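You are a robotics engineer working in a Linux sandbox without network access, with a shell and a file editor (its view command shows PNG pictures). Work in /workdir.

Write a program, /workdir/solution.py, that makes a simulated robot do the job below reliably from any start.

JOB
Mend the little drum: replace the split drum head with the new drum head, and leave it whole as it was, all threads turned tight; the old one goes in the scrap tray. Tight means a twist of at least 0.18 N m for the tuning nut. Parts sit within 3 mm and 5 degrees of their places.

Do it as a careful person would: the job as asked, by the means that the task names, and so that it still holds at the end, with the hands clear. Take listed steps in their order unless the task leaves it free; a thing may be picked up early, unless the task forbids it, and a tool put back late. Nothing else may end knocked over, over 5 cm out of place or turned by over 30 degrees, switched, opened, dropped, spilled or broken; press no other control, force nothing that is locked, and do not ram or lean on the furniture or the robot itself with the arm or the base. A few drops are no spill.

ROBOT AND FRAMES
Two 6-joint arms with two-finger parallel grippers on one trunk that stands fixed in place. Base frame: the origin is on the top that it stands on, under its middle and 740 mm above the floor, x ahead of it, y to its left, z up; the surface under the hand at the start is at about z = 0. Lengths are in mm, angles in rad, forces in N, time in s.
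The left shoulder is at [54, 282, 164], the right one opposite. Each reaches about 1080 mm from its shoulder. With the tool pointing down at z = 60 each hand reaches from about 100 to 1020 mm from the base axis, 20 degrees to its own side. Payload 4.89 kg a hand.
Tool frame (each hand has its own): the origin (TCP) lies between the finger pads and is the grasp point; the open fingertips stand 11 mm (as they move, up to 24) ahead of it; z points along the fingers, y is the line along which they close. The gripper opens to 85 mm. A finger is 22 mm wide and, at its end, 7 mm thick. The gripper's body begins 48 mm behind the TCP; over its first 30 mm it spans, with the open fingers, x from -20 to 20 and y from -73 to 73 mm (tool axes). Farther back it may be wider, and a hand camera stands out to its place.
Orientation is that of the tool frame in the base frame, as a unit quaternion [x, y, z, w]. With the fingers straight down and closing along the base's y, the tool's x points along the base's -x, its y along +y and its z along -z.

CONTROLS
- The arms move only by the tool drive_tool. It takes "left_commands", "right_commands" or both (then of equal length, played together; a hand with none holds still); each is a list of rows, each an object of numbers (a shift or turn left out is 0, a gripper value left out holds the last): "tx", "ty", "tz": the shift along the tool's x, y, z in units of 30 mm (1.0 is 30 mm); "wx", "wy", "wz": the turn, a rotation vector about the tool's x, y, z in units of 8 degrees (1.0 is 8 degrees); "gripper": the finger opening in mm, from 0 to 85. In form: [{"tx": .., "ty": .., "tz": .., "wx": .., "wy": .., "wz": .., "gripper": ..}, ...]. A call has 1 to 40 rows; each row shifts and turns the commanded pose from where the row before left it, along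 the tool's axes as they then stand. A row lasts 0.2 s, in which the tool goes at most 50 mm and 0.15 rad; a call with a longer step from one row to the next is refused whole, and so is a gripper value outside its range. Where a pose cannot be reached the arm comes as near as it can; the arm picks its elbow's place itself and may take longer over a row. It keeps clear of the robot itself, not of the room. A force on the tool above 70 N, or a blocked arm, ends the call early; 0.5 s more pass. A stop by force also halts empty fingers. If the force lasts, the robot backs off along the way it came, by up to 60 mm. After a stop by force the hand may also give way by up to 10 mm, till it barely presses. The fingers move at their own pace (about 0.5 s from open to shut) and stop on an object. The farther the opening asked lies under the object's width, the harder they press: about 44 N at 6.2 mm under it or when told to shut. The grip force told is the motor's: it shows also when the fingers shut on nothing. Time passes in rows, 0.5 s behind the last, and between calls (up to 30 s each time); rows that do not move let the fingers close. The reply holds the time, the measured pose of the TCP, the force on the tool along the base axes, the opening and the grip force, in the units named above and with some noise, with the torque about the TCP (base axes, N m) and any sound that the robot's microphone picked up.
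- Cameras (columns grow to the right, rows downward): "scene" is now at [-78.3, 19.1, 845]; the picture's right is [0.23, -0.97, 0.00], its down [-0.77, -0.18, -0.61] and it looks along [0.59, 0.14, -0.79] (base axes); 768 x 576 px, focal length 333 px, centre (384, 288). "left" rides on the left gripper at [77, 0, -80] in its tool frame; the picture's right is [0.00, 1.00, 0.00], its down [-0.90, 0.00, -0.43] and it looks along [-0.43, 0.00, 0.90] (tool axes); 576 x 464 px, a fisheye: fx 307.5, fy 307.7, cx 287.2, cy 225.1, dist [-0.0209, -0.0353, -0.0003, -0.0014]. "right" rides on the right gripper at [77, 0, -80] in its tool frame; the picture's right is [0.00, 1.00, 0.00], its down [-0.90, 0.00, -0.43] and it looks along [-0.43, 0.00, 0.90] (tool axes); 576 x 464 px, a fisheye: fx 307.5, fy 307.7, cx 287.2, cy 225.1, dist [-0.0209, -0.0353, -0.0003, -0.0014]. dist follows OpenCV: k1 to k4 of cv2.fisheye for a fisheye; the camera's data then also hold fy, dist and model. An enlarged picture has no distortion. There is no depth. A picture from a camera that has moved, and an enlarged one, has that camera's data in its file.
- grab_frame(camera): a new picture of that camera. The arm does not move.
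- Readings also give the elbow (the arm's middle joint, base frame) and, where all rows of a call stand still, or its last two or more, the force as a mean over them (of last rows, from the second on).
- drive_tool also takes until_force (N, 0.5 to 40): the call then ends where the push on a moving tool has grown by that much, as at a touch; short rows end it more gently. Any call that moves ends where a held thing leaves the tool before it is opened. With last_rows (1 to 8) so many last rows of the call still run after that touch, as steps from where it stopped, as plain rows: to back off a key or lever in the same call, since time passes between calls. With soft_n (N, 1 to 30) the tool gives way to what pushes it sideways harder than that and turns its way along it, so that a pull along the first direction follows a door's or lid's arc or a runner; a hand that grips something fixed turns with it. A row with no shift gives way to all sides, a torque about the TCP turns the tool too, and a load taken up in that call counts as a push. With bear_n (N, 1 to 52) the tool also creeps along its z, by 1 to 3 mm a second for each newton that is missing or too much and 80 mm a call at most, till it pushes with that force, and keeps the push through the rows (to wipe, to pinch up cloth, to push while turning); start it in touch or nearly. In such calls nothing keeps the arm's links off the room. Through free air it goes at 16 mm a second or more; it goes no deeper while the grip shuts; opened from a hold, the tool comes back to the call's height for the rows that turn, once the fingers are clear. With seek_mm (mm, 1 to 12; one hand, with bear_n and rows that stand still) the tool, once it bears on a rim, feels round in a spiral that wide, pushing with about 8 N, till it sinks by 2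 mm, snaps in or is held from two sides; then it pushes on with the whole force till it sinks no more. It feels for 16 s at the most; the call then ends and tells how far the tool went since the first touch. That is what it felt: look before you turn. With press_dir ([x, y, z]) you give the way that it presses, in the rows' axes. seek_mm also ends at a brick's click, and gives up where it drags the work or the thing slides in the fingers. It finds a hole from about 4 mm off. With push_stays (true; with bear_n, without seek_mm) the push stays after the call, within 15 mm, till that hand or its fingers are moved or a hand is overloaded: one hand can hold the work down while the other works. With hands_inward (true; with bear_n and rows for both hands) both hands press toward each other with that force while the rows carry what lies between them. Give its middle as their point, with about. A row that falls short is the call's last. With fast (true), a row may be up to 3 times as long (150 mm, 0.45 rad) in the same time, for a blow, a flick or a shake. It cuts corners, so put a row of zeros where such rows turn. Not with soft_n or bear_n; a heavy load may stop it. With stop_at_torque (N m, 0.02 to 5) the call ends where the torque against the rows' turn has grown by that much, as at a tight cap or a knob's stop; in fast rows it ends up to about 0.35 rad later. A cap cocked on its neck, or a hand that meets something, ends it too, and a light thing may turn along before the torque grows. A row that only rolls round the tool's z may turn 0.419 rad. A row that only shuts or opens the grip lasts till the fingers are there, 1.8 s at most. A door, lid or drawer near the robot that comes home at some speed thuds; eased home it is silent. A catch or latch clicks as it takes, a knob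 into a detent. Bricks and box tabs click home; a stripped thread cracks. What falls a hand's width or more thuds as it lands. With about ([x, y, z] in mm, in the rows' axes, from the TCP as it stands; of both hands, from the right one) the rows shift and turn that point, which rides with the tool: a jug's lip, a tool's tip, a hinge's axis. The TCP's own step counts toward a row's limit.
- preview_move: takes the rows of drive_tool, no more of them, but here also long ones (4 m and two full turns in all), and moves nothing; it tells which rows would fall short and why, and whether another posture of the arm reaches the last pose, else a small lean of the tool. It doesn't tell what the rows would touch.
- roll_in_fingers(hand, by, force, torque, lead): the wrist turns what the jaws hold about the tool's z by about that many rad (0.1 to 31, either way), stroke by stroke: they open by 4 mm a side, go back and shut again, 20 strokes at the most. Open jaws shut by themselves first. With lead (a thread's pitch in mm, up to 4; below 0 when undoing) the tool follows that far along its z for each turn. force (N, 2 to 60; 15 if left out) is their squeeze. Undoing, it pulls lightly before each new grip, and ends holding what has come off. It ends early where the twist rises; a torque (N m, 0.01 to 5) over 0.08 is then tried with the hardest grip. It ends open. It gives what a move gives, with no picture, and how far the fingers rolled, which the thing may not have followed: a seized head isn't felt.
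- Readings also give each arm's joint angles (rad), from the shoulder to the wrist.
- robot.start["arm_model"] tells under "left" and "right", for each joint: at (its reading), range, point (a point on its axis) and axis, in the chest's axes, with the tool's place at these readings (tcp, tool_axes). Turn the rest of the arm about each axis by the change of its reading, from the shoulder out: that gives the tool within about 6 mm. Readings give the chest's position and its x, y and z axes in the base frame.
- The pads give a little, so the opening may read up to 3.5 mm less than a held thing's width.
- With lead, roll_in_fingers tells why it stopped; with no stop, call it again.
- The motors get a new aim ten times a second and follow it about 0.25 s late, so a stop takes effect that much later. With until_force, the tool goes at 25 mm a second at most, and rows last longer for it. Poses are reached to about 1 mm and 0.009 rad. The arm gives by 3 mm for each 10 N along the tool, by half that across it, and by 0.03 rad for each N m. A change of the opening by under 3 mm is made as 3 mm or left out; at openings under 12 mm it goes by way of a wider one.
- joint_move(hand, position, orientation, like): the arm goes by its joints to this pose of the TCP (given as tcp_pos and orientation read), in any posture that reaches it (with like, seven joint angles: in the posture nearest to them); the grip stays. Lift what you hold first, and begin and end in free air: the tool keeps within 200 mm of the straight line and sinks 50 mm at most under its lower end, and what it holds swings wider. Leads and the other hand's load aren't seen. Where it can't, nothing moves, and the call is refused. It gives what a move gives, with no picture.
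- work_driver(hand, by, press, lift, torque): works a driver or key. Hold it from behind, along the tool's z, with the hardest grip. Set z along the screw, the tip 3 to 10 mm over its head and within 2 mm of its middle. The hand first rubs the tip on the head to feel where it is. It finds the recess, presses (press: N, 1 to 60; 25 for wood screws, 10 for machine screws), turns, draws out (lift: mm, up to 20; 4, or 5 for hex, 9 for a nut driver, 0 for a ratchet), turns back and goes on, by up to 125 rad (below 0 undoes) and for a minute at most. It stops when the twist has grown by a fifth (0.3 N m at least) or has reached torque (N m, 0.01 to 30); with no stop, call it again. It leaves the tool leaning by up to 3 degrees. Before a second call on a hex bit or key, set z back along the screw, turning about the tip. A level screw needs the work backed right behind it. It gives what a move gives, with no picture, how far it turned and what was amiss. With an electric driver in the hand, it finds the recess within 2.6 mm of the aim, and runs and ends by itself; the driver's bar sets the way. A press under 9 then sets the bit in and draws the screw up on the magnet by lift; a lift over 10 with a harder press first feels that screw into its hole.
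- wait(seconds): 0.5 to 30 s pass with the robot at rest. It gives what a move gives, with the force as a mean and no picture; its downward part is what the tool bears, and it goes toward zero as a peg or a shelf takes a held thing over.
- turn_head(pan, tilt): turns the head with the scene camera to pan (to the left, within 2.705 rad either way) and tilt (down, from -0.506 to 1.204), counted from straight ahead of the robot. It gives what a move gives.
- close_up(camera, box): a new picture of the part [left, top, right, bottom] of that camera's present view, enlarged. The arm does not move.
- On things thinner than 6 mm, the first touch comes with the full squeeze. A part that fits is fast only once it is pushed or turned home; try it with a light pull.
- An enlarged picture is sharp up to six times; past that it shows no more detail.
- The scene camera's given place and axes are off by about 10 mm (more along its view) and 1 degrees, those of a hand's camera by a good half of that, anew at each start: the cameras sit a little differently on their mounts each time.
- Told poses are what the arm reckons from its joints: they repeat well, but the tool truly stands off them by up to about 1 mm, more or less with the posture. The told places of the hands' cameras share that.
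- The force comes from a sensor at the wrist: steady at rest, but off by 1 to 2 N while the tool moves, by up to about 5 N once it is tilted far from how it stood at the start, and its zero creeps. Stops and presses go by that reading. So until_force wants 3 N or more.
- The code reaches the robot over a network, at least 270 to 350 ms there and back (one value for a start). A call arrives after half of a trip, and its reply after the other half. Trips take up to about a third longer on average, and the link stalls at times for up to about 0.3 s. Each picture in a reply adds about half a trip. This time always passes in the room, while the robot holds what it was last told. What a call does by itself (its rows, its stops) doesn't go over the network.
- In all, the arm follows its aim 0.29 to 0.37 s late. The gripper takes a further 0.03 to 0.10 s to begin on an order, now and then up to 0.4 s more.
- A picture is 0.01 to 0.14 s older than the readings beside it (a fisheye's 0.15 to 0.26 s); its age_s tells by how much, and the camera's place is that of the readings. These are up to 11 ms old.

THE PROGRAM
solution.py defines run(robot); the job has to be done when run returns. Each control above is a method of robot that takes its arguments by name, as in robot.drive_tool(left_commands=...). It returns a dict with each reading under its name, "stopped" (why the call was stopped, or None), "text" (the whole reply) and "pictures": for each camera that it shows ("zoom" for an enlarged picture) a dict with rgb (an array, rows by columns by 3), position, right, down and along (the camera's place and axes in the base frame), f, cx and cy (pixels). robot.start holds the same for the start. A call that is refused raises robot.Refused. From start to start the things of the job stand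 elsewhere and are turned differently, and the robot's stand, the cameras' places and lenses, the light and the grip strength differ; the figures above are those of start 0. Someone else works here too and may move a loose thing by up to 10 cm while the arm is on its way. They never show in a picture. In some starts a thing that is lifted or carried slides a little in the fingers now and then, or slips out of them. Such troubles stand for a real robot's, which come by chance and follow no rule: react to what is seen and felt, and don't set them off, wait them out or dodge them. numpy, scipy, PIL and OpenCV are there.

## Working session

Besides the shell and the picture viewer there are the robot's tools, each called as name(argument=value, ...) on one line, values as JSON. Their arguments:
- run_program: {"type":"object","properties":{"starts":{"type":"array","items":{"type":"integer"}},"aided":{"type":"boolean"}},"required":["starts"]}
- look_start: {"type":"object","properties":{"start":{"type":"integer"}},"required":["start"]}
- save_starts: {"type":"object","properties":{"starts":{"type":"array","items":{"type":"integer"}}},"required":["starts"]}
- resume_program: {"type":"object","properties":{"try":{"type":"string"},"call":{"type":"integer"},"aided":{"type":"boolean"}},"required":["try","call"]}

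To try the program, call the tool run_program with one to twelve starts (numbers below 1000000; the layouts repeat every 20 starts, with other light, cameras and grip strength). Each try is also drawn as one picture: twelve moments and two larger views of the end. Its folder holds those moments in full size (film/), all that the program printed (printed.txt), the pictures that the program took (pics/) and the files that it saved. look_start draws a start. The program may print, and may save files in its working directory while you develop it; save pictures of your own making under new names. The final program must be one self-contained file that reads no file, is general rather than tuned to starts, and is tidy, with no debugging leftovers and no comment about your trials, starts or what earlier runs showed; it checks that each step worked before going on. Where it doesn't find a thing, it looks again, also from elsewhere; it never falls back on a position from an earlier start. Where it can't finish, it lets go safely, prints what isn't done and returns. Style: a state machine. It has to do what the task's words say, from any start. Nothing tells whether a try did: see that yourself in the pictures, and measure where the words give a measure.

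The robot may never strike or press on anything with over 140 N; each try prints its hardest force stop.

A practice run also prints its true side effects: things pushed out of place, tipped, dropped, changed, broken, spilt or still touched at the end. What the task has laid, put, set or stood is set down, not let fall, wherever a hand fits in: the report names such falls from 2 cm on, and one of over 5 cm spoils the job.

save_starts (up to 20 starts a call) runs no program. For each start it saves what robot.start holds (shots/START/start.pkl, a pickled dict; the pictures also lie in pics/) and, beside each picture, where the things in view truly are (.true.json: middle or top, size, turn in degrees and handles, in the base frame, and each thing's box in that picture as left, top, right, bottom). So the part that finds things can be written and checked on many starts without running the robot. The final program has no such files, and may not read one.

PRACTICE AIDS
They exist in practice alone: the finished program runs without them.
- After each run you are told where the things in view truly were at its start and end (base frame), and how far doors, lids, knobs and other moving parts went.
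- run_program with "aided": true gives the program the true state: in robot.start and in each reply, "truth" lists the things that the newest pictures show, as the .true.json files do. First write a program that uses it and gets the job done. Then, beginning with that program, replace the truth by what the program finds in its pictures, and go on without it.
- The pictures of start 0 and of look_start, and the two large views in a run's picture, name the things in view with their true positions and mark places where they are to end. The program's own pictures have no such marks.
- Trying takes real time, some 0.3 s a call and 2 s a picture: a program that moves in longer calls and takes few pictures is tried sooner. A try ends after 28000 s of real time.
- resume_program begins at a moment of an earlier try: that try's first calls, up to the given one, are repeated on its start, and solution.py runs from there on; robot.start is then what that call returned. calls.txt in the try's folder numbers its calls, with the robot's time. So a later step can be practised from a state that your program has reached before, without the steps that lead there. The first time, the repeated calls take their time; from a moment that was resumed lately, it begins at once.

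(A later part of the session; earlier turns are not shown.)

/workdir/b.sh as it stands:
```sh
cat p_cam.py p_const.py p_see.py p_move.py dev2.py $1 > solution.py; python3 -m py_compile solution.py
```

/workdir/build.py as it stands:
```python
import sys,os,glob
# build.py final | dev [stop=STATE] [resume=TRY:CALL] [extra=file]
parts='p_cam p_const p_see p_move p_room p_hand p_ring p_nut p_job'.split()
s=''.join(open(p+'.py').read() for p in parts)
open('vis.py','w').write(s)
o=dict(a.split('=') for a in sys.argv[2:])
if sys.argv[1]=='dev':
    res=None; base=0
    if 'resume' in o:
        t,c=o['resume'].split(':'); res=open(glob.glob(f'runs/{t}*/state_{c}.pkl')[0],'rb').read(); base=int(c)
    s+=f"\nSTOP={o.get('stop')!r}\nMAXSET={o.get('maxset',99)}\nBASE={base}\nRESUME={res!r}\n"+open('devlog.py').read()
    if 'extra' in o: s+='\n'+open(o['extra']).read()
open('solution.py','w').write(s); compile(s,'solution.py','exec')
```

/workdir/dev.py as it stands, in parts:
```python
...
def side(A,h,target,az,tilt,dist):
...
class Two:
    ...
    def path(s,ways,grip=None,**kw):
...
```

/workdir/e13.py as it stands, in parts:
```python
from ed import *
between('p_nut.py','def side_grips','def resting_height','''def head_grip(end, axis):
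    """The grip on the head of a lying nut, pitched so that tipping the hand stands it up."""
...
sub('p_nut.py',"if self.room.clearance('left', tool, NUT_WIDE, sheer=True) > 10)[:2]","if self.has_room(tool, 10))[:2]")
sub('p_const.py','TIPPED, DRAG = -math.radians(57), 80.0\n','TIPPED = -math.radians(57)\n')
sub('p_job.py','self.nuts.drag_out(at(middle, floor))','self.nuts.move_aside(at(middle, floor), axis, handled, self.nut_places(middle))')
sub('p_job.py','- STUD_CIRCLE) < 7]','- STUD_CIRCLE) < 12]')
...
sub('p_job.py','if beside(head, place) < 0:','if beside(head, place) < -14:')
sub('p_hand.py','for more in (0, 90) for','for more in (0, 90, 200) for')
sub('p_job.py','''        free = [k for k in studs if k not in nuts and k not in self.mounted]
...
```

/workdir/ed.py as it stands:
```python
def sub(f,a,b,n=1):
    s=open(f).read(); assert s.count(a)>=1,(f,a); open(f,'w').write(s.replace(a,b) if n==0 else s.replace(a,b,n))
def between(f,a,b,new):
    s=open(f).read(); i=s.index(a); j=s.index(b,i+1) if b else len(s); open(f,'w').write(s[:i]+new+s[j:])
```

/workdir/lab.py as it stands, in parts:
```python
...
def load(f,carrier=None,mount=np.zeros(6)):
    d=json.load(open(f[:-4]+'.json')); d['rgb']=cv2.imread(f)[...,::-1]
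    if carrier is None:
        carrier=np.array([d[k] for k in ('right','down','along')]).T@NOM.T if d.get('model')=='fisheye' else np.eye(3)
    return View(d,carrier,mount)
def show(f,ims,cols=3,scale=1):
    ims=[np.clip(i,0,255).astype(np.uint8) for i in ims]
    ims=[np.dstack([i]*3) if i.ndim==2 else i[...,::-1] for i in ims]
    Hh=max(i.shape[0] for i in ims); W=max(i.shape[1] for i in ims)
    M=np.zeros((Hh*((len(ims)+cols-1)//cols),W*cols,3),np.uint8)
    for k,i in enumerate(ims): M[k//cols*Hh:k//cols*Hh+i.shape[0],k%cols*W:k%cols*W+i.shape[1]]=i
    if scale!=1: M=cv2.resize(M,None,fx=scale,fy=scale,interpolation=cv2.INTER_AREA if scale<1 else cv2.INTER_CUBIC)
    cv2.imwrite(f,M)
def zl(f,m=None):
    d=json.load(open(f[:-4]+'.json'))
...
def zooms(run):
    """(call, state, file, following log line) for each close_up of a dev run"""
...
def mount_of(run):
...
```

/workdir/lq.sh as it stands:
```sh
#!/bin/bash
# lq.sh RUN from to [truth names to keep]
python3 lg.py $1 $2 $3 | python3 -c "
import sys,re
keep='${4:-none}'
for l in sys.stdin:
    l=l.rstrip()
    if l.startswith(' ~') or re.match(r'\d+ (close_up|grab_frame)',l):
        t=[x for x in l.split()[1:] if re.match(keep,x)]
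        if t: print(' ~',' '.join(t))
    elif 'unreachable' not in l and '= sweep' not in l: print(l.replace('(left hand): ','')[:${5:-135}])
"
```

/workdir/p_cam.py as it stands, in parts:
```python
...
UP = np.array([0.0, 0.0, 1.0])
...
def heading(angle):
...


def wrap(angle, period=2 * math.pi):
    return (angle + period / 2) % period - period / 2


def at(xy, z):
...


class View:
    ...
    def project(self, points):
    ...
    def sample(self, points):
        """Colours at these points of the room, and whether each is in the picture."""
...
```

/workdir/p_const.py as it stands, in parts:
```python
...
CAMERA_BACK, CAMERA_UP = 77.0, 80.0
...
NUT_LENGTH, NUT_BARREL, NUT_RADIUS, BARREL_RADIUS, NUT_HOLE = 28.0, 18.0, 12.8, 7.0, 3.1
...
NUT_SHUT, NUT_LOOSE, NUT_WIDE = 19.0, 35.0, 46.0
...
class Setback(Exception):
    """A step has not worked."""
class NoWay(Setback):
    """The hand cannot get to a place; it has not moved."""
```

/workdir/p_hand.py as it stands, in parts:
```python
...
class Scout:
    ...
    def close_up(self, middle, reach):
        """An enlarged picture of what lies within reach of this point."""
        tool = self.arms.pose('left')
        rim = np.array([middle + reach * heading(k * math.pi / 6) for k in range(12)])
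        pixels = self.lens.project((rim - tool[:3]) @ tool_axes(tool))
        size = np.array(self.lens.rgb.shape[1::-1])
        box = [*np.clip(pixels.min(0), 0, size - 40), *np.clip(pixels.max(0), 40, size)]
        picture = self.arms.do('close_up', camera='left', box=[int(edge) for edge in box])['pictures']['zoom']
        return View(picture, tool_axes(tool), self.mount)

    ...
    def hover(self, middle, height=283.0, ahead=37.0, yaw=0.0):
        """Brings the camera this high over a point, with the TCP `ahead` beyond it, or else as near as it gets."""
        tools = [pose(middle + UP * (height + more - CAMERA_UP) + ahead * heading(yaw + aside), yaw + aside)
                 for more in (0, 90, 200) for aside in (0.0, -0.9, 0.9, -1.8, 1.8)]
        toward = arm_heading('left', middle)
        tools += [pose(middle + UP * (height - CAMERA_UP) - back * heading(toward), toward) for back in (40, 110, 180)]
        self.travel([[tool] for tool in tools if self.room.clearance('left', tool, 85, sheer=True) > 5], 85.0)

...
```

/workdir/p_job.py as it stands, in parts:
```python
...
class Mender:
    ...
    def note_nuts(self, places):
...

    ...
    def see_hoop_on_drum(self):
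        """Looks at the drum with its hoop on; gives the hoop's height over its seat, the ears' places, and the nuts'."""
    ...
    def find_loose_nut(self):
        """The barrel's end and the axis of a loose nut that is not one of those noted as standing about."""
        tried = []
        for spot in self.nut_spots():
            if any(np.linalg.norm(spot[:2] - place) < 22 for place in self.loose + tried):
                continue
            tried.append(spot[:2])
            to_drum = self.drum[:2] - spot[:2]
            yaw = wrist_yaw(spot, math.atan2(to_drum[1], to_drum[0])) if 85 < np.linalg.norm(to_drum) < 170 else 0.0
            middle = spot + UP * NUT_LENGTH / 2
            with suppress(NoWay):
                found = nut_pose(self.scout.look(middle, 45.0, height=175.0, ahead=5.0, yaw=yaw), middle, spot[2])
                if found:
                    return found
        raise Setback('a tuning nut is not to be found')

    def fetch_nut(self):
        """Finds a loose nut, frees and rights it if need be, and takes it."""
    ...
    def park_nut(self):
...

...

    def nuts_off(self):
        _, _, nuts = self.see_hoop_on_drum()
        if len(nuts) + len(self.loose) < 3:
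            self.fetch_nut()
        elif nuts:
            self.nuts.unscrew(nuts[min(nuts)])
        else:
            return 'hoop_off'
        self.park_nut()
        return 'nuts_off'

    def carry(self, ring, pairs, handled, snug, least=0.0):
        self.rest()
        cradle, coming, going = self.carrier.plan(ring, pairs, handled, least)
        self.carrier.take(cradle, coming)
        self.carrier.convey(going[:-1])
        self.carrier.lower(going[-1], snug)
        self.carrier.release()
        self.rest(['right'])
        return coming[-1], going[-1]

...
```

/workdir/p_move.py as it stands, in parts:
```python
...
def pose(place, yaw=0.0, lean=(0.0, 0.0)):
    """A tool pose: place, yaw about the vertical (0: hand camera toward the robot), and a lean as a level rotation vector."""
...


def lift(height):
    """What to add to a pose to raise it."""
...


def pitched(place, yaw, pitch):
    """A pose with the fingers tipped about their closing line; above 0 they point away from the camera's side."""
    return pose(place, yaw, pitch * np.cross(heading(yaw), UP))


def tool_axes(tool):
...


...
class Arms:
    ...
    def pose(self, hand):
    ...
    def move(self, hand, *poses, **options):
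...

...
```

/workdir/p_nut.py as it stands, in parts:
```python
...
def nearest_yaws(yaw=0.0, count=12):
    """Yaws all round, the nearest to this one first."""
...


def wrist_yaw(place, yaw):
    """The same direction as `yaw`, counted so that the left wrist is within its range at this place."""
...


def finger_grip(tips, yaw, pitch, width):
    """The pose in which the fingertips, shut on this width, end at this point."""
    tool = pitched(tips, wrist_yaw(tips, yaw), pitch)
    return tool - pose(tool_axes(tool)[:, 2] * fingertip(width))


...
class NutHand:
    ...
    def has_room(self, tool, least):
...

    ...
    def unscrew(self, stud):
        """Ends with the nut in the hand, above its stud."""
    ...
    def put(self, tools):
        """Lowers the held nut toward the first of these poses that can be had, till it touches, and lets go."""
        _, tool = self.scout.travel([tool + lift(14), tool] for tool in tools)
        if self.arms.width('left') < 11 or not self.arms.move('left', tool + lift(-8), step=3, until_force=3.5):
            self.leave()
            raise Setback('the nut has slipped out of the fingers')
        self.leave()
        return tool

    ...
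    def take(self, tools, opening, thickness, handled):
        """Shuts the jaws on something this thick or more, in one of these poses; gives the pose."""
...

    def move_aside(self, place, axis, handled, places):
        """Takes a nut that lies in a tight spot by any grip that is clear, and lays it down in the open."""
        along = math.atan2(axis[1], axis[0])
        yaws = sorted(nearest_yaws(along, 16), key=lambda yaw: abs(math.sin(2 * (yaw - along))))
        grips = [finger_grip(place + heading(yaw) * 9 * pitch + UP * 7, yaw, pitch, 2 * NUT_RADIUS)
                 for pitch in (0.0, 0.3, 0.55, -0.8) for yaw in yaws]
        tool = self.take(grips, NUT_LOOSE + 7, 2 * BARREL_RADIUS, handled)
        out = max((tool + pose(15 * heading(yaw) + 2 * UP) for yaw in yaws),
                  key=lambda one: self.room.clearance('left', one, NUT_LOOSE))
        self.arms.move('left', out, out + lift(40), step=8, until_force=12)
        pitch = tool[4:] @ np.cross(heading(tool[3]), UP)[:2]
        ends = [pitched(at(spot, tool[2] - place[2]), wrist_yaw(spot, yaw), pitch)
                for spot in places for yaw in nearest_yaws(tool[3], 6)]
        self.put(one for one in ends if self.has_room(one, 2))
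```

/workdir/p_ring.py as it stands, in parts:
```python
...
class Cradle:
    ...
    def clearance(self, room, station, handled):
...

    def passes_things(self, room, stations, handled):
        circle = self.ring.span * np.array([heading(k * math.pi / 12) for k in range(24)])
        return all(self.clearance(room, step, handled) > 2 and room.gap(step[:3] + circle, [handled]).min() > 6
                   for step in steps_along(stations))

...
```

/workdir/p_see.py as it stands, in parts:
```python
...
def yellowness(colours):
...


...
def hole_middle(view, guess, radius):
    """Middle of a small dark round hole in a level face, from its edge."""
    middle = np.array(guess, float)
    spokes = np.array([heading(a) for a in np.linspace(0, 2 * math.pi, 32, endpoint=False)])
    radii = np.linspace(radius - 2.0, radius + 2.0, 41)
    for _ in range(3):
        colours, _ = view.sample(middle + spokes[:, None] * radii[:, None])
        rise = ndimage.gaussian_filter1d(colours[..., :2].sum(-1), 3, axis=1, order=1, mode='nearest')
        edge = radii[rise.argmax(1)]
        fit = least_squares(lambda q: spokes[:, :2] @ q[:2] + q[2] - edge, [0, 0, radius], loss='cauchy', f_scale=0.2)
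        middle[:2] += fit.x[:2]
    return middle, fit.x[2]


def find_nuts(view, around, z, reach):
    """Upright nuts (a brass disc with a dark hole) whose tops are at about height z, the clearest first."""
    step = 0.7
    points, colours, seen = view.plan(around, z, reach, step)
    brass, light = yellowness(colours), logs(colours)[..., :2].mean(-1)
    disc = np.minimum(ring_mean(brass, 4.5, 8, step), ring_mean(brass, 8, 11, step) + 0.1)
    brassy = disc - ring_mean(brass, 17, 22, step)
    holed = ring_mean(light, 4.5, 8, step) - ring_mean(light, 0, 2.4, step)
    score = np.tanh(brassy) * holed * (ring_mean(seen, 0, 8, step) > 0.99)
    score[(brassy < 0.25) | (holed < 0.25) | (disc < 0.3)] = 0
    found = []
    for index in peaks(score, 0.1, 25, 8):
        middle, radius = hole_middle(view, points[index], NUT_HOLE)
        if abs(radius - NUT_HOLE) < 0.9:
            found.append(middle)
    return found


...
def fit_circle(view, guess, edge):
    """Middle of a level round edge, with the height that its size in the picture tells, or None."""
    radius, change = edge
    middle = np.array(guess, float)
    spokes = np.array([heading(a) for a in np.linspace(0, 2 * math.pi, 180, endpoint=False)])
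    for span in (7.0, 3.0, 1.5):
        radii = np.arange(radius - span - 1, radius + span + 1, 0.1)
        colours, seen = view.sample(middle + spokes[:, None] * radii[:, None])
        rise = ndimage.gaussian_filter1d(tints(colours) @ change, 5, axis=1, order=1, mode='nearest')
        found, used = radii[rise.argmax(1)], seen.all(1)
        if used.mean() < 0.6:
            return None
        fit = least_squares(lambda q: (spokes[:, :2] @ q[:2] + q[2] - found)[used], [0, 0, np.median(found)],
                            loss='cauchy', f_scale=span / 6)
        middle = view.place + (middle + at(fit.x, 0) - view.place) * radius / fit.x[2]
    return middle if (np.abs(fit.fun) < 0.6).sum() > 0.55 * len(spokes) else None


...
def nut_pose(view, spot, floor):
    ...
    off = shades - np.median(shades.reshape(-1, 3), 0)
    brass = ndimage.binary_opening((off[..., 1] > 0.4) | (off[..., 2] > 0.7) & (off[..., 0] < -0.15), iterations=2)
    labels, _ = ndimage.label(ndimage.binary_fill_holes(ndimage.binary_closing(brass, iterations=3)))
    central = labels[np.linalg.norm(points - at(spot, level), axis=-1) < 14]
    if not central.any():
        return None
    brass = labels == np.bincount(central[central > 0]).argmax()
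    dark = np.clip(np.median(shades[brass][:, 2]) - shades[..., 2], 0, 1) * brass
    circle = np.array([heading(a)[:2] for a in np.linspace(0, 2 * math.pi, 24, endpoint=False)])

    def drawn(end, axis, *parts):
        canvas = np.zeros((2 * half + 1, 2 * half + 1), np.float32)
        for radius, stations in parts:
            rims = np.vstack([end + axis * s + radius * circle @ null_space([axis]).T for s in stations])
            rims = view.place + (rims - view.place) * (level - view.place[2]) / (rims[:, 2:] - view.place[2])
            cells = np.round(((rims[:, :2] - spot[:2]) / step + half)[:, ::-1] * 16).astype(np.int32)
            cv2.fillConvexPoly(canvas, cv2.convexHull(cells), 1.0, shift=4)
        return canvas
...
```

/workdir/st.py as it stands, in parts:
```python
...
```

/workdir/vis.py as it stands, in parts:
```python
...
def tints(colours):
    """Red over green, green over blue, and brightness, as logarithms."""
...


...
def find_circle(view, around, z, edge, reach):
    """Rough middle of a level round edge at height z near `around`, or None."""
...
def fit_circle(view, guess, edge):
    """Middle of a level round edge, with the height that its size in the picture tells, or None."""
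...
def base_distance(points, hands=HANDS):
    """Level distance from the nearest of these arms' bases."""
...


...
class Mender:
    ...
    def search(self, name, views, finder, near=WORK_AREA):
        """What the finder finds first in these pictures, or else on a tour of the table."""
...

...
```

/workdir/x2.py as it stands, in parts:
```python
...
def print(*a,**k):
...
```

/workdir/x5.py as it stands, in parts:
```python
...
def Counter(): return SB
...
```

```bash
cd /workdir && python3 - <<'E'
from ed import *
sub('p_see.py','''        if abs(radius - NUT_HOLE) < 0.9:
            found.append(middle)
''','''        rim, _ = view.sample(middle + spokes(16)[:, None] * np.linspace(9, 11, 5)[:, None])
        if abs(radius - NUT_HOLE) < 0.9 and np.percentile(yellowness(rim).mean(1), 15) > 0.3:
            found.append(middle)
''')
sub('p_cam.py','''def wrap(angle''','''def spokes(count):
    """Level directions all round."""
    return np.array([heading(2 * math.pi * k / count) for k in range(count)])


def wrap(angle''')
sub('p_see.py','''    spokes = np.array([heading(a) for a in np.linspace(0, 2 * math.pi, 32, endpoint=False)])
    radii = np.linspace(radius - 2.0, radius + 2.0, 41)
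''','''    outward, radii = spokes(32), np.linspace(radius - 2.0, radius + 2.0, 41)
''')
sub('p_see.py',"colours, _ = view.sample(middle + spokes[:, None] * radii[:, None])","colours, _ = view.sample(middle + outward[:, None] * radii[:, None])")
sub('p_see.py',"lambda q: spokes[:, :2] @ q[:2] + q[2] - edge","lambda q: outward[:, :2] @ q[:2] + q[2] - edge")
sub('p_see.py',"    spokes = np.array([heading(a) for a in np.linspace(0, 2 * math.pi, 180, endpoint=False)])\n","    outward = spokes(180)\n")
sub('p_see.py',"colours, seen = view.sample(middle + spokes[:, None] * radii[:, None])","colours, seen = view.sample(middle + outward[:, None] * radii[:, None])")
sub('p_see.py',"(spokes[:, :2] @ q[:2] + q[2] - found)","(outward[:, :2] @ q[:2] + q[2] - found)")
sub('p_see.py',"0.55 * len(spokes)","0.55 * len(outward)")
sub('p_see.py',"    circle = np.array([heading(a)[:2] for a in np.linspace(0, 2 * math.pi, 24, endpoint=False)])\n","    circle = spokes(24)[:, :2]\n")
sub('p_hand.py','''        rim = np.array([middle + reach * heading(k * math.pi / 6) for k in range(12)])
        pixels = self.lens.project((rim - tool[:3]) @ tool_axes(tool))''','''        pixels = self.lens.project((middle + reach * spokes(12) - tool[:3]) @ tool_axes(tool))''')
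sub('p_ring.py',"self.ring.span * np.array([heading(k * math.pi / 12) for k in range(24)])","self.ring.span * spokes(24)")
sub('p_hand.py','''        tools += [pose(middle + UP * (height - CAMERA_UP) - back * heading(toward), toward) for back in (40, 110, 180)]
''','''        beyond = (80, 130) if base_distance(middle, ['left']) < 400 else (-40, -110, -180)
        tools += [pose(middle + UP * (height + more - CAMERA_UP) + way * heading(toward), toward)
                  for more in (0, 90) for way in beyond]
''')
sub('p_const.py','"""The hand cannot get to a place; it has not moved."""','"""The hand cannot get to what it is after; it has touched nothing on the way."""')
sub('p_move.py','''def pitched(place, yaw, pitch):
    """A pose with the fingers tipped about their closing line; above 0 they point away from the camera's side."""
    return pose(place, yaw, pitch * np.cross(heading(yaw), UP))
''','''def pitched(place, yaw, pitch, cant=0.0):
    """A pose with the fingers tipped about their closing line (above 0 away from the camera's side), and across it."""
    return pose(place, yaw, pitch * np.cross(heading(yaw), UP) + cant * heading(yaw))
''')
sub('p_nut.py','''def finger_grip(tips, yaw, pitch, width):''','''def finger_grip(tips, yaw, pitch, width, cant=0.0):''')
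sub('p_nut.py',"tool = pitched(tips, wrist_yaw(tips, yaw), pitch)","tool = pitched(tips, wrist_yaw(tips, yaw), pitch, cant)")
between('p_nut.py',"    def move_aside",None,'''    def move_aside(self, place, axis, handled, places):
        """Takes a nut that is in a tight spot by any grip that is clear, and puts it down as it was in the open."""
        along, depth = math.atan2(axis[1], axis[0]), 14.0 if abs(axis[2]) > 0.9 else 7.0
        yaws = sorted(nearest_yaws(along, 16), key=lambda yaw: abs(math.sin(2 * (yaw - along))))
        grips = [finger_grip(place + heading(yaw) * 9 * pitch + UP * (depth + 9 * abs(cant)), yaw, pitch, 2 * NUT_RADIUS, cant)
                 for cant in (0.0, 0.3, -0.3) for pitch in (0.0, 0.3, 0.55, -0.4, -0.8) for yaw in yaws]
        tool = self.take(grips, NUT_LOOSE + 7, 2 * BARREL_RADIUS, handled)
        out = max((tool + pose(15 * way + 2 * UP) for way in spokes(16)),
                  key=lambda one: self.room.clearance('left', one, NUT_LOOSE))
        self.arms.move('left', out, out + lift(40), step=8, until_force=12)
        pitch, cant = (tool[4:] @ way[:2] for way in (np.cross(heading(tool[3]), UP), heading(tool[3])))
        ends = [pitched(at(spot, tool[2] - place[2]), wrist_yaw(spot, yaw), pitch, cant)
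                for spot in places for yaw in nearest_yaws(tool[3], 6)]
        self.put(one for one in ends if self.has_room(one, 2))
''')
sub('p_nut.py',"tool + lift(-8), step=3, until_force=3.5","tool + lift(-16), step=3, until_force=3.5")
sub('p_job.py',"raise Setback('a tuning nut is not to be found')","raise NoWay('a tuning nut is not to be found')")
between('p_job.py',"    def nuts_off(self)","    def carry(",'''    def nuts_off(self):
        """A lost nut that cannot be had now is left till the new head is out of the way."""
        _, _, nuts = self.see_hoop_on_drum()
        if len(nuts) + len(self.loose) < 3:
            try:
                self.fetch_nut()
            except NoWay:
                if self.nuts.carrying:
                    raise
                self.note_nuts(self.loose + [self.nuts.last_seen])
                return 'nuts_off'
        elif nuts:
            self.nuts.unscrew(nuts[min(nuts)])
        else:
            return 'hoop_off'
        self.park_nut()
        return 'nuts_off'

''')
E
grep -n "spokes" p_*.py | cut -c1-140; python3 build.py final; ls runs/031_start3/state* runs/031_start8/state* runs/031_start9/state* runs/031_start5/state* | tr '\n' ' '
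```

```text
p_cam.py:24:def spokes(count):
p_hand.py:22:        pixels = self.lens.project((middle + reach * spokes(12) - tool[:3]) @ tool_axes(tool))
p_nut.py:243:        out = max((tool + pose(15 * way + 2 * UP) for way in spokes(16)),
p_ring.py:38:        circle = self.ring.span * spokes(24)
p_see.py:30:    outward, radii = spokes(32), np.linspace(radius - 2.0, radius + 2.0, 41)
p_see.py:53:        rim, _ = view.sample(middle + spokes(16)[:, None] * np.linspace(9, 11, 5)[:, None])
p_see.py:136:    outward = spokes(180)
p_see.py:217:    circle = spokes(24)[:, :2]
runs/031_start3/state_1.pkl runs/031_start3/state_133.pkl runs/031_start3/state_148.pkl runs/031_start3/state_163.pkl runs/031_start3/state_45.pkl runs/031_start3/state_80.pkl runs/031_start3/state_99.pkl runs/031_start5/state_1.pkl runs/031_start5/state_111.pkl runs/031_start5/state_124.pkl runs/031_start5/state_137.pkl runs/031_start5/state_43.pkl runs/031_start5/state_77.pkl runs/031_start8/state_1.pkl runs/031_start8/state_116.pkl runs/031_start8/state_151.pkl runs/031_start8/state_193.pkl runs/031_start8/state_235.pkl runs/031_start8/state_43.pkl runs/031_start8/state_78.pkl runs/031_start9/state_1.pkl runs/031_start9/state_131.pkl runs/031_start9/state_165.pkl runs/031_start9/state_178.pkl runs/031_start9/state_191.pkl runs/031_start9/state_43.pkl runs/031_start9/state_77.pkl 
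```

```bash
cd /workdir && python3 build.py dev stop=hoop_off maxset=2 resume=031_start3:133
```

```text
(no output)
```

resume_program(try="031_start3", call=133, aided=true)

```text
start 3: the program ran to its end; ended at 332 s after 41 calls; force stops 0; side effects: dr hoop is still touched; picture: runs/032_start3/film.png
truly, at the start (base frame, mm): drum shell middle [327.0, 164.0, 58.0], turned -57.0 degrees; new drum head middle [306.0, 448.0, 37.0], turned 169.0 degrees; drum hoop middle [328.0, 165.0, 106.0], turned -57.0 degrees; tuning nut middle [405.0, 214.0, 113.0], turned -57.0 degrees; tuning nut middle [223.0, 206.0, 113.0], turned -57.0 degrees; tuning nut middle [321.0, 52.0, 113.0], turned -57.0 degrees; split drum head middle [316.0, 157.0, 95.0], turned -57.0 degrees; scrap top [350.0, -130.0, 4.0], turned -90.0 degrees; drum leaflet middle [634.0, 145.0, 133.0], turned -104.0 degrees; stock box middle [710.0, 550.0, 28.0], turned -89.0 degrees; scrap tray middle [350.0, -130.0, 15.0], turned -90.0 degrees; pencil middle [725.0, 730.0, 3.0], turned -70.0 degrees
truly, at the end (base frame, mm): drum shell middle [326.0, 164.0, 58.0], turned -59.0 degrees; new drum head middle [306.0, 448.0, 37.0], turned 169.0 degrees; drum hoop middle [327.0, 165.0, 106.0], turned -59.0 degrees; tuning nut middle [540.0, 500.0, 14.0], turned 13.0 degrees; tuning nut middle [241.0, 262.0, 10.0], turned 139.0 degrees; tuning nut middle [318.0, 53.0, 113.0], turned -59.0 degrees; split drum head middle [316.0, 158.0, 95.0], turned -59.0 degrees; scrap top [350.0, -130.0, 4.0], turned -90.0 degrees; drum leaflet middle [634.0, 145.0, 133.0], turned -104.0 degrees; scrap tray middle [350.0, -130.0, 15.0], turned -90.0 degrees
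Setback while taking the tuning nuts off: the fingers met something on their way to the nut.
Setback while taking the tuning nuts off: the fingers met something on their way to the nut.
```

```bash
cd /workdir && python3 st.py 032; ./lq.sh '032*' 133 185 tuning 130 | grep -v settle | head -50; python3 build.py dev maxset=3 resume=031_start8:151
```

```text
start3 nof134 [152:the fingers met something on their way to the nut] nof156 [174:the fingers met something on their way to the nut] end 174
 ~ tuningn[540,500,14]y13t0 tuningn[241,262,10]y139t73 tuningn[318,53,113]y-59t0
##### nuts_off 134
136 hover>travel l 354.0 157.7 318.3 0.00 F 0.3 -0.1 0.6 M 0.00 0.04 0.01 w 85.1
 = locate [([315.91, 158.5 , 116.14]), 0.0, '']
 = see_hoop_on_drum [(0.14), {0: ([406.47, 211.64, 127. ]), 1: ([224.39, 209.98, 127. ]), 2: ([316.6 , 53.33, 127. ])}, {2: ([316.
139 hover>travel l 320.0 358.0 216.6 -0.01 F 0.1 -0.2 0.8 M 0.00 0.02 0.00 w 85.1
142 hover>travel l 239.5 255.9 199.3 -0.90 F 0.2 -0.3 0.7 M 0.02 0.03 0.00 w 85.1
 = find_loose_nut [([248.59, 273.76, 9.7 ]), ([-0.57, -0.81, 0.16])]
149 come_down>travel l 243.5 263.5 65.7 -1.00 F -0.4 0.3 1.1 M -0.04 -0.11 -0.03 w 42.2
152 take>come_down l 243.9 262.1 41.0 -1.00 F -0.6 -0.2 1.9 M 0.00 -0.18 -0.05 w 42.6 ST 7 the force on the tool changed
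!!!!! setback the fingers met something on their way to the nut
153 leave>grip l 243.9 263.1 41.0 -1.00 F -0.8 -0.7 2.0 M 0.05 -0.22 -0.08 w 46.0
154 let_go>leave l 243.5 262.2 85.9 -1.00 F -0.8 -0.2 0.8 M 0.01 -0.14 -0.04 w 46.4
##### nuts_off 156
158 hover>travel l 353.0 157.9 319.0 -0.00 F 0.4 0.0 1.3 M -0.03 0.07 -0.01 w 85.1
 = locate [([315.7 , 158.39, 116.12]), 0.0, '']
 = see_hoop_on_drum [(0.12), {0: ([406.22, 211.6 , 127. ]), 1: ([224.21, 209.91, 127. ]), 2: ([316.36, 53.28, 127. ])}, {2: ([316.
161 hover>travel l 275.7 258.8 215.7 0.00 F 0.1 -0.5 1.4 M 0.07 0.02 0.01 w 85.1
164 hover>travel l 241.3 254.3 199.7 -0.91 F 0.4 -0.2 0.8 M 0.02 0.05 -0.02 w 85.1
 = find_loose_nut [([248.59, 273.76, 9.7 ]), ([-0.57, -0.81, 0.16])]
171 come_down>travel l 243.8 262.9 66.2 -1.00 F -0.9 0.3 0.7 M -0.03 -0.17 -0.02 w 42.2
174 take>come_down l 244.9 262.9 41.6 -1.01 F -0.5 0.0 0.6 M 0.01 -0.10 -0.04 w 42.2 ST 7 the force on the tool changed
!!!!! setback the fingers met something on their way to the nut
```

resume_program(try="031_start8", call=151, aided=true)

```text
start 8: the program ran to its end; ended at 1081 s after 504 calls; force stops 0; side effects: none; picture: runs/033_start8/film.png
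truly, at the start (base frame, mm): drum shell middle [210.0, 116.0, 58.0], turned -69.0 degrees; new drum head middle [304.0, 391.0, 37.0], turned 180.0 degrees; drum hoop middle [211.0, 117.0, 106.0], turned -69.0 degrees; tuning nut middle [296.0, 150.0, 113.0], turned -69.0 degrees; tuning nut middle [116.0, 177.0, 113.0], turned -69.0 degrees; tuning nut middle [182.0, 8.0, 113.0], turned -69.0 degrees; split drum head middle [198.0, 112.0, 95.0], turned -69.0 degrees; scrap top [350.0, -180.0, 4.0], turned -90.0 degrees; drum leaflet middle [619.0, 117.0, 133.0], turned -78.0 degrees; stock box middle [710.0, 500.0, 28.0], turned -89.0 degrees; pencil middle [725.0, 680.0, 3.0], turned -70.0 degrees; scrap tray middle [350.0, -180.0, 15.0], turned -90.0 degrees
truly, at the end (base frame, mm): drum shell middle [211.0, 118.0, 58.0], turned -68.0 degrees; new drum head middle [200.0, 114.0, 95.0], turned -158.0 degrees; drum hoop middle [212.0, 119.0, 106.0], turned -68.0 degrees; tuning nut middle [296.0, 152.0, 114.0], turned 86.0 degrees; tuning nut middle [188.0, 364.0, 10.0], turned 41.0 degrees; tuning nut middle [521.0, 460.0, 14.0], turned 112.0 degrees; split drum head middle [352.0, -181.0, 11.0], turned -45.0 degrees; scrap top [351.0, -181.0, 4.0], turned -90.0 degrees; round block middle [304.0, 391.0, 21.0], turned 180.0 degrees; single sleeve middle [638.0, -402.0, 10.0], turned -89.0 degrees; single sleeve middle [643.0, -397.0, 6.0], turned -89.0 degrees
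Setback while putting the tuning nuts back: a tuning nut is not to be found.
Setback while putting the tuning nuts back: a tuning nut is not to be found.
Setback while putting the tuning nuts back: the fingers met something on their way to the nut.
```

```bash
cd /workdir; python3 build.py final; python3 st.py 033; n=$(python3 st.py 033 | grep -oE "end [0-9]+" | cut -c5-); ./lq.sh '033*' $((n-75)) $n tuning 130 | grep -v settle | tail -32; grep -E "^(149|150|151|152) " runs/032_start3/log.txt | cut -c1-200; ls runs/032_start3/film | tail -3
```

```text
start8 nof152 nof203 nof236 hof239 L0.0 oho287 L0.0 oho332 nho335 L0.42 sh390 ho393 L0.0 sh474 no477 no521 [574:a tuning nut is not to be found] no575 [625:a tuning nut is not to be found] no626 [655:the fingers met something on their way to the nut] end 655
580 hover>travel l 259.3 252.1 218.2 0.00 F 0.2 0.3 0.7 M -0.07 0.00 0.00 w 85.2
603 hover>travel l 268.9 468.5 198.2 0.91 F 0.3 0.4 0.3 M -0.09 0.05 -0.01 w 85.2
606 hover>travel l 356.4 251.0 370.2 -0.00 F 0.2 0.8 0.9 M -0.12 0.05 -0.03 w 85.2
609 hover>travel l 336.8 300.6 370.0 -0.00 F 0.3 0.5 0.3 M -0.11 0.05 -0.02 w 85.2
612 hover>travel l 268.3 60.1 369.3 0.01 F 0.5 0.8 0.5 M -0.15 0.09 -0.01 w 85.2
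615 hover>travel l 547.6 379.6 370.0 -0.00 F 0.9 -0.1 0.6 M -0.02 0.09 -0.01 w 85.2
618 hover>travel l 546.9 99.1 371.3 -0.00 F 1.3 0.6 0.9 M -0.09 0.19 -0.01 w 85.2
621 hover>travel l 268.8 -180.6 369.3 0.01 F 0.4 0.9 0.3 M -0.16 0.04 -0.01 w 85.2
624 hover>travel l 527.6 -200.3 369.8 -0.00 F 1.1 0.7 -0.2 M -0.15 0.14 -0.02 w 85.2
!!!!! setback a tuning nut is not to be found
##### nuts_on 626
628 hover>travel l 235.4 115.6 319.5 -0.00 F 0.8 1.1 0.0 M -0.18 0.10 -0.03 w 85.2
 = locate [([197.75, 114.42, 109.87]), 0.0, '']
 = see_hoop_on_drum [(-6.13), {0: ([295.83, 153.17, 127. ]), 1: ([115.01, 179.07, 127. ]), 2: ([184.34, 10.28, 127. ])}, {0: ([295
631 hover>travel l 258.0 251.4 216.7 0.01 F 1.2 0.7 0.6 M -0.13 0.17 -0.03 w 85.2
650 hover>travel l 268.7 469.2 111.7 0.90 F 0.8 0.5 0.9 M -0.07 0.12 -0.01 w 85.2
 = find_loose_nut [([186.45, 377.7 , 9.7 ]), ([ 0.09, -0.98, 0.16])]
653 come_down>travel l 195.4 351.0 58.4 -0.30 F -0.8 1.9 2.7 M -0.41 -0.35 0.14 w 42.0
655 take>come_down l 195.4 350.6 28.9 -0.31 F -1.6 2.4 5.3 M -0.42 -0.45 0.02 w 41.6 ST 7 the force on the tool changed
!!!!! setback the fingers met something on their way to the nut
149 t=300.8 take>come_down>travel n=7 l [243.5 263.5  65.7  -1. ] F=[-0.4, 0.3, 1.1] M=[-0.04, -0.11, -0.03] w=42.2  
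150 t=301.9 take>come_down>settle n=1 l [244.6 262.8  66.8  -1. ] F=[-0.6, -0.3, 0.8] M=[0.02, -0.13, -0.05] w=42.6  
151 t=303.1 take>come_down>settle n=1 l [244.9  262.9   65.6   -1.01] F=[-0.7, 0.5, 1.3] M=[-0.06, -0.16, 0.0] w=42.2  
152 t=305.5 move_aside>take>come_down n=7 l [243.9 262.1  41.   -1. ] F=[-0.6, -0.2, 1.9] M=[0.0, -0.18, -0.05] w=42.6 stopped in row 7 (left hand): the force on the tool changed by as much as was ask
09_224s.png
10_285s.png
11_332s.png
```

```bash
cd /workdir && cat > t18.py <<'E'
from lab import *
np.set_printoptions(suppress=True,precision=2,linewidth=200)
run='033_start8'; ims=[]
fs=sorted(glob.glob(f'runs/{run}/pics/*_zoom.png'),key=lambda f:int(os.path.basename(f).split('_')[0])); print(len(fs))
zs=zooms(run); print(len(zs)); m=mount_of(run)
for z,f in list(zip(zs[::-1],fs[::-1]))[:6][::-1]:
    v=zl(f,m); print(z[0],f,z[3][:90]); ims.append(cv2.resize(v.rgb,(500,int(500*v.rgb.shape[0]/v.rgb.shape[1]))))
show('v/a.png',ims,3)
E
python3 t18.py; for r in 026 030 031 033; do cat runs/${r}_*/log.txt | grep see_hoop_on | sed -E 's/.*\[np.float64\(([-0-9.]+)\).*/\1/' | sort -g | sed -n '1,3p;$p' | tr '\n' ' '; echo; done
```

```text
28
28
578 runs/033_start8/pics/633_zoom.png    = locate [array([197.68, 114.65, 110.37]), 0.0, '']
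581 runs/033_start8/pics/636_zoom.png 582 unreachable {'left': array([193., 366., 199.,   0.])}
604 runs/033_start8/pics/659_zoom.png 606 t=1024.7 tour>hover>travel n=9 l [356.4 251.  370.2  -0. ] F=[0.2, 0.8, 0.9] M=[-0.12,
629 runs/033_start8/pics/685_zoom.png    = locate [array([197.75, 114.42, 109.87]), 0.0, '']
632 runs/033_start8/pics/688_zoom.png 633 unreachable {'left': array([193., 366., 199.,   0.])}
651 runs/033_start8/pics/707_zoom.png    = find_loose_nut [array([186.45, 377.7 ,   9.7 ]), array([ 0.09, -0.98,  0.16])]
-6.28 -6.28 -6.2 1.16 
-6.34 -0.61 -0.61 0.21 
-0.67 -0.48 -0.48 0.83 
-6.21 -6.19 -6.13 -0.13 
```

View /workdir/v/a.png

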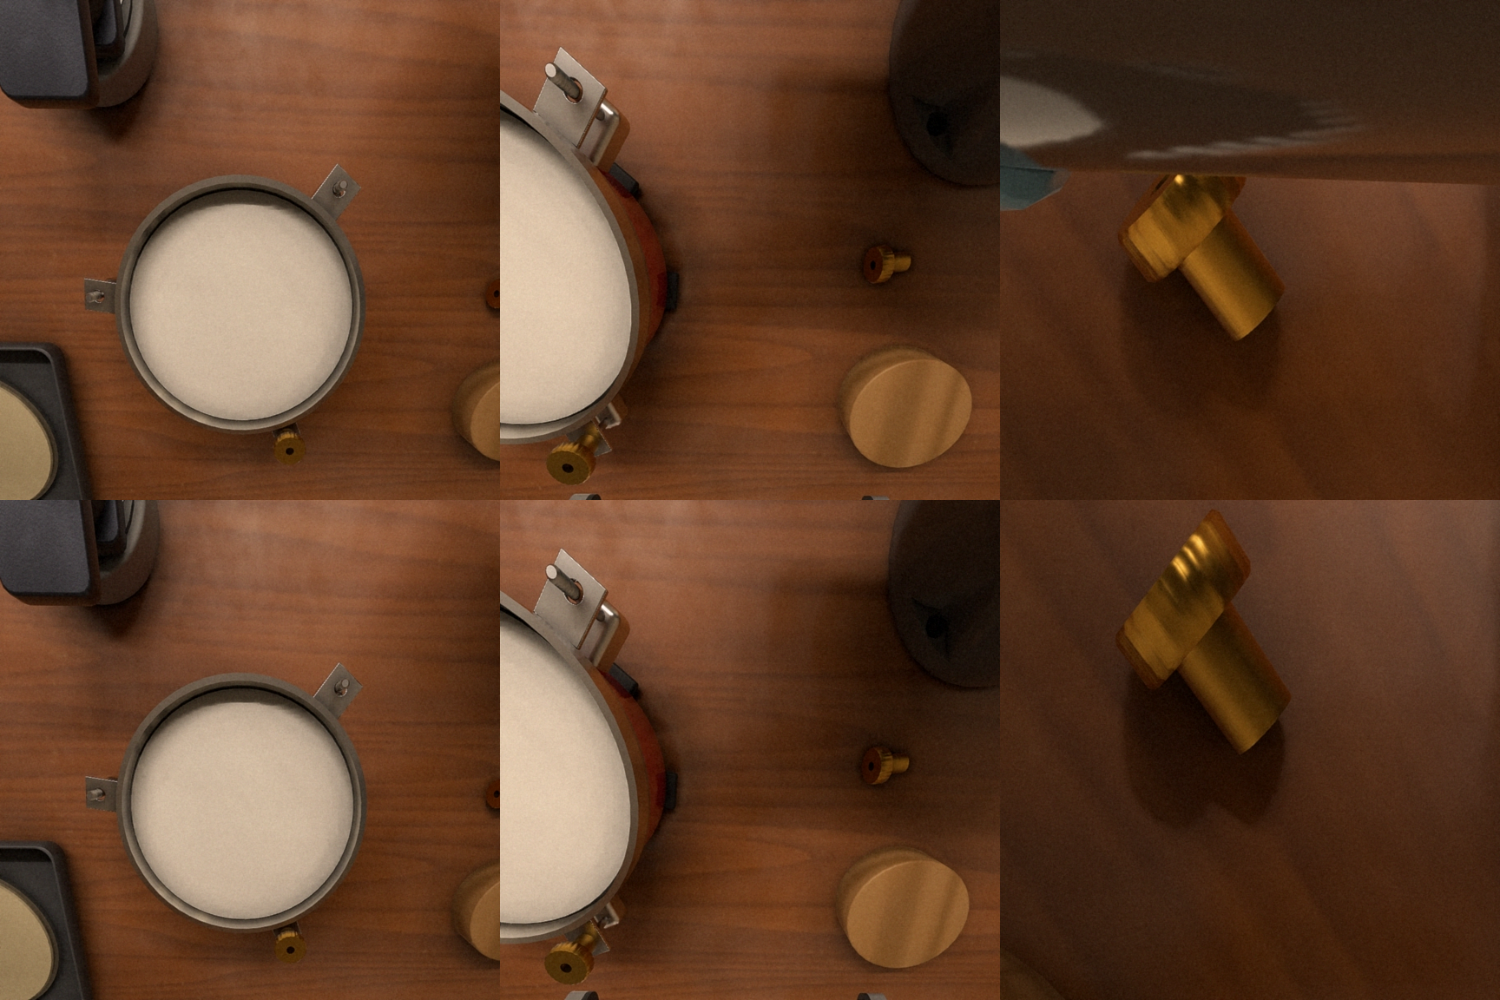

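```bash
cd /workdir && cat > t18.py <<'E'
from lab import *
np.set_printoptions(suppress=True,precision=2,linewidth=220)
cases=[]
for d in sorted(glob.glob('runs/026_*')+glob.glob('runs/030_*')+glob.glob('runs/033_*')):
    run=d.split('/')[1]; txt=open(d+'/log.txt').read(); m=mount_of(run)
    for z in zooms(run):
        ls=[l for l in txt.split(f'\n{z[0]} close_up')[1].split('\n')[:4] if 'see_hoop_on_drum' in l]
        if not ls: continue
        high=float(re.search(r'float64\(([-\d.]+)',ls[0]).group(1)); mid=np.array(re.search(r'array\(\[([^\]]*)\]',z[3]).group(1).split(','),float)
        cases.append((run,z[0],z[1],z[2],m,high,mid))
pickle.dump(cases,open('hoopcases.pkl','wb'))
bad=[c for c in cases if c[5]<-2]; print(len(cases),[(c[0],c[1],c[2]) for c in bad])
ims=[]
for c in bad[:1]+bad[-2:-1]+cases[5:6]:
    v=zl(c[3],c[4]); mid=c[6]; mid=v.place+(mid-v.place)*(116-v.place[2])/(mid[2]-v.place[2])
    radii=np.arange(78,94,0.1); col,_=v.sample(mid+spokes(360)[:,None]*radii[:,None])
    t=tints(col); print(c[0],c[5]); print(' r ',radii[::8]); print(' rg',np.median(t[...,0],0)[::8]); print(' gb',np.median(t[...,1],0)[::8]); print(' l ',np.median(t[...,2],0)[::8])
    ims.append(cv2.resize(col*1.5,(480,720)))
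show('v/a.png',ims,3)
E
python3 t18.py
```

```text
332 [('026_start28', 366, 'seat_hoop'), ('026_start28', 528, 'tighten'), ('026_start28', 569, 'tighten'), ('026_start39', 323, 'seat_hoop'), ('026_start39', 456, 'tighten'), ('026_start39', 485, 'tighten'), ('026_start39', 527, 'tighten'), ('030_start59', 354, 'seat_hoop'), ('033_start8', 477, 'seat_hoop'), ('033_start8', 480, 'nuts_on'), ('033_start8', 524, 'nuts_on'), ('033_start8', 578, 'nuts_on'), ('033_start8', 629, 'nuts_on')]
026_start28 -6.28
 r  [78.  78.8 79.6 80.4 81.2 82.  82.8 83.6 84.4 85.2 86.  86.8 87.6 88.4 89.2 90.  90.8 91.6 92.4 93.2]
 rg [0.1  0.11 0.1  0.1  0.09 0.09 0.09 0.1  0.11 0.12 0.15 0.29 0.32 0.38 0.41 0.43 0.46 0.47 0.47 0.47]
 gb [0.2  0.2  0.2  0.19 0.18 0.18 0.18 0.18 0.18 0.19 0.23 0.36 0.39 0.4  0.43 0.47 0.49 0.5  0.5  0.5 ]
 l  [4.11 4.24 4.41 4.49 4.63 4.7  4.67 4.67 4.66 4.64 4.48 4.28 4.23 4.21 4.22 4.23 4.25 4.25 4.25 4.25]
033_start8 -5.63
 r  [78.  78.8 79.6 80.4 81.2 82.  82.8 83.6 84.4 85.2 86.  86.8 87.6 88.4 89.2 90.  90.8 91.6 92.4 93.2]
 rg [0.16 0.18 0.16 0.16 0.15 0.14 0.14 0.14 0.15 0.17 0.22 0.32 0.39 0.44 0.47 0.5  0.53 0.53 0.54 0.54]
 gb [0.21 0.24 0.21 0.21 0.2  0.19 0.18 0.18 0.17 0.19 0.24 0.34 0.4  0.42 0.45 0.48 0.53 0.55 0.55 0.56]
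 l  [4.22 4.03 4.23 4.32 4.47 4.57 4.63 4.61 4.57 4.49 4.38 4.19 4.13 4.1  4.1  4.1  4.13 4.13 4.14 4.14]
026_start21 -0.42
 r  [78.  78.8 79.6 80.4 81.2 82.  82.8 83.6 84.4 85.2 86.  86.8 87.6 88.4 89.2 90.  90.8 91.6 92.4 93.2]
 rg [0.06 0.06 0.06 0.06 0.06 0.06 0.06 0.07 0.09 0.1  0.1  0.12 0.22 0.35 0.41 0.42 0.42 0.42 0.42 0.42]
 gb [0.17 0.17 0.18 0.18 0.17 0.17 0.16 0.17 0.21 0.21 0.21 0.22 0.27 0.39 0.45 0.46 0.46 0.45 0.45 0.45]
 l  [4.37 4.34 4.46 4.55 4.68 4.78 4.86 4.75 4.38 4.34 4.34 4.34 4.31 4.26 4.23 4.24 4.24 4.26 4.27 4.27]
```

View /workdir/v/a.png

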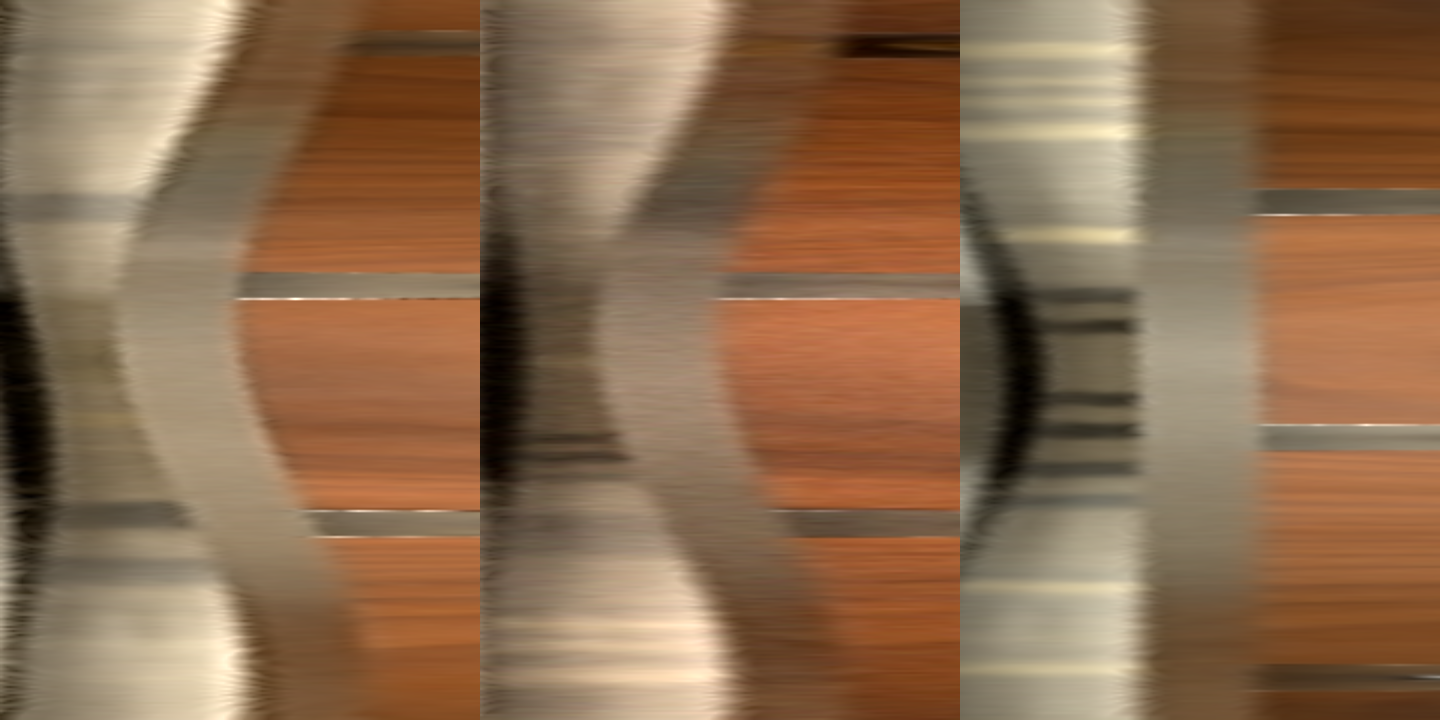

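```bash
cd /workdir && cat > t18.py <<'E'
from lab import *
from multiprocessing import Pool
np.set_printoptions(suppress=True,precision=2,linewidth=220)
cases=[c+(116.,) for c in pickle.load(open('hoopcases.pkl','rb'))]
for d in sorted(glob.glob('runs/026_*')+glob.glob('runs/030_*')):
    run=d.split('/')[1]; m=mount_of(run)
    for z in zooms(run):
        if z[1]=='hoop_on' and 'locate' in z[3]:
            mid=np.array(re.search(r'array\(\[([^\]]*)\]',z[3]).group(1).split(','),float)
            if mid[2]<40: cases.append((run,z[0],z[1],z[2],m,mid[2]-20,mid,20.))
CH=[(1,.5,0),(1,.5,.15),(1,.5,.3),(1,1,.3),(1,1,.5)]
def one(c):
    v=zl(c[3],c[4]); out=[]
    for ch in CH:
        e=(88.1,ch); r=find_circle(v,c[6]+(4,-3,0),c[7],e,110.); f=None if r is None else fit_circle(v,r,e)
        out.append(np.full(3,np.nan) if f is None else f-at(c[6],c[7]))
    return out
R=np.array(Pool().map(one,cases)); tab=np.array([c[7]<50 for c in cases])
for k,ch in enumerate(CH):
    for name,s in (('drum',~tab),('table',tab)):
        h=R[s,k,2]; print(ch,name,'n',s.sum(),'none',np.isnan(h).sum(),'off',(abs(h)>2).sum(),np.nanpercentile(h,[0,5,50,95,100]),'xy',np.nanpercentile(np.linalg.norm(R[s,k,:2],axis=1),[50,90]))
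E
nproc; time python3 t18.py
```

```text
2
(1, 0.5, 0) drum n 332 none 4 off 12 [-6.79 -0.58 -0.17  0.12  1.16] xy [0.01 0.03]
(1, 0.5, 0) table n 23 none 0 off 0 [-1.03 -0.28  0.2   0.95  0.97] xy [0.01 0.04]
(1, 0.5, 0.15) drum n 332 none 0 off 0 [-0.71 -0.43 -0.11  0.17  1.26] xy [0.02 0.05]
(1, 0.5, 0.15) table n 23 none 0 off 0 [-0.93 -0.18  0.35  1.06  1.21] xy [0.02 0.11]
(1, 0.5, 0.3) drum n 332 none 0 off 0 [-0.69 -0.39 -0.06  0.29  1.38] xy [0.04 0.08]
(1, 0.5, 0.3) table n 23 none 5 off 0 [-0.76 -0.15  0.57  1.34  1.53] xy [0.06 0.27]
(1, 1, 0.3) drum n 332 none 0 off 0 [-0.61 -0.36 -0.01  0.3   1.35] xy [0.02 0.05]
(1, 1, 0.3) table n 23 none 1 off 0 [-0.85 -0.12  0.47  1.24  1.35] xy [0.03 0.21]
(1, 1, 0.5) drum n 332 none 2 off 0 [-0.59 -0.29  0.06  0.44  1.55] xy [0.04 0.09]
(1, 1, 0.5) table n 23 none 19 off 0 [-0.65 -0.45  0.73  0.78  0.79] xy [0.39 0.42]
real	0m26.658s
user	0m49.630s
sys	0m2.143s
```

```bash
cd /workdir && cat > t18.py <<'E'
from lab import *
from collections import defaultdict
np.set_printoptions(suppress=True,precision=2,linewidth=220)
H=defaultdict(list); miss=Counter()
for d in sorted(glob.glob('runs/026_*')+glob.glob('runs/030_*')+glob.glob('runs/033_*')):
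    run=d.split('/')[1]; zs=zooms(run)
    for z,nx in zip(zs,zs[1:]):
        if z[1] in('old_head_out','new_head_on','seat_head','hoop_on'):
            if 'locate' in z[3]:
                mid=np.array(re.search(r'array\(\[([^\]]*)\]',z[3]).group(1).split(','),float); H[z[1],mid[2]>60].append(mid[2])
            elif 'see_tray' not in z[3]: miss[z[1],run]+=1
for k,v in H.items(): print(k,len(v),np.percentile(v,[0,10,50,90,100]))
print(miss)
E
python3 t18.py
```

```text
('old_head_out', np.True_) 24 [95.34 95.43 95.78 96.05 96.31]
('new_head_on', np.False_) 23 [37.39 37.52 37.93 38.18 38.3 ]
('new_head_on', np.True_) 23 [98.94 99.12 99.39 99.64 99.86]
('seat_head', np.True_) 23 [95.4  95.5  95.64 96.02 96.13]
('hoop_on', np.False_) 24 [18.98 19.74 20.2  20.76 20.97]
('hoop_on', np.True_) 24 [95.18 95.49 95.72 95.99 96.19]
Counter()
```

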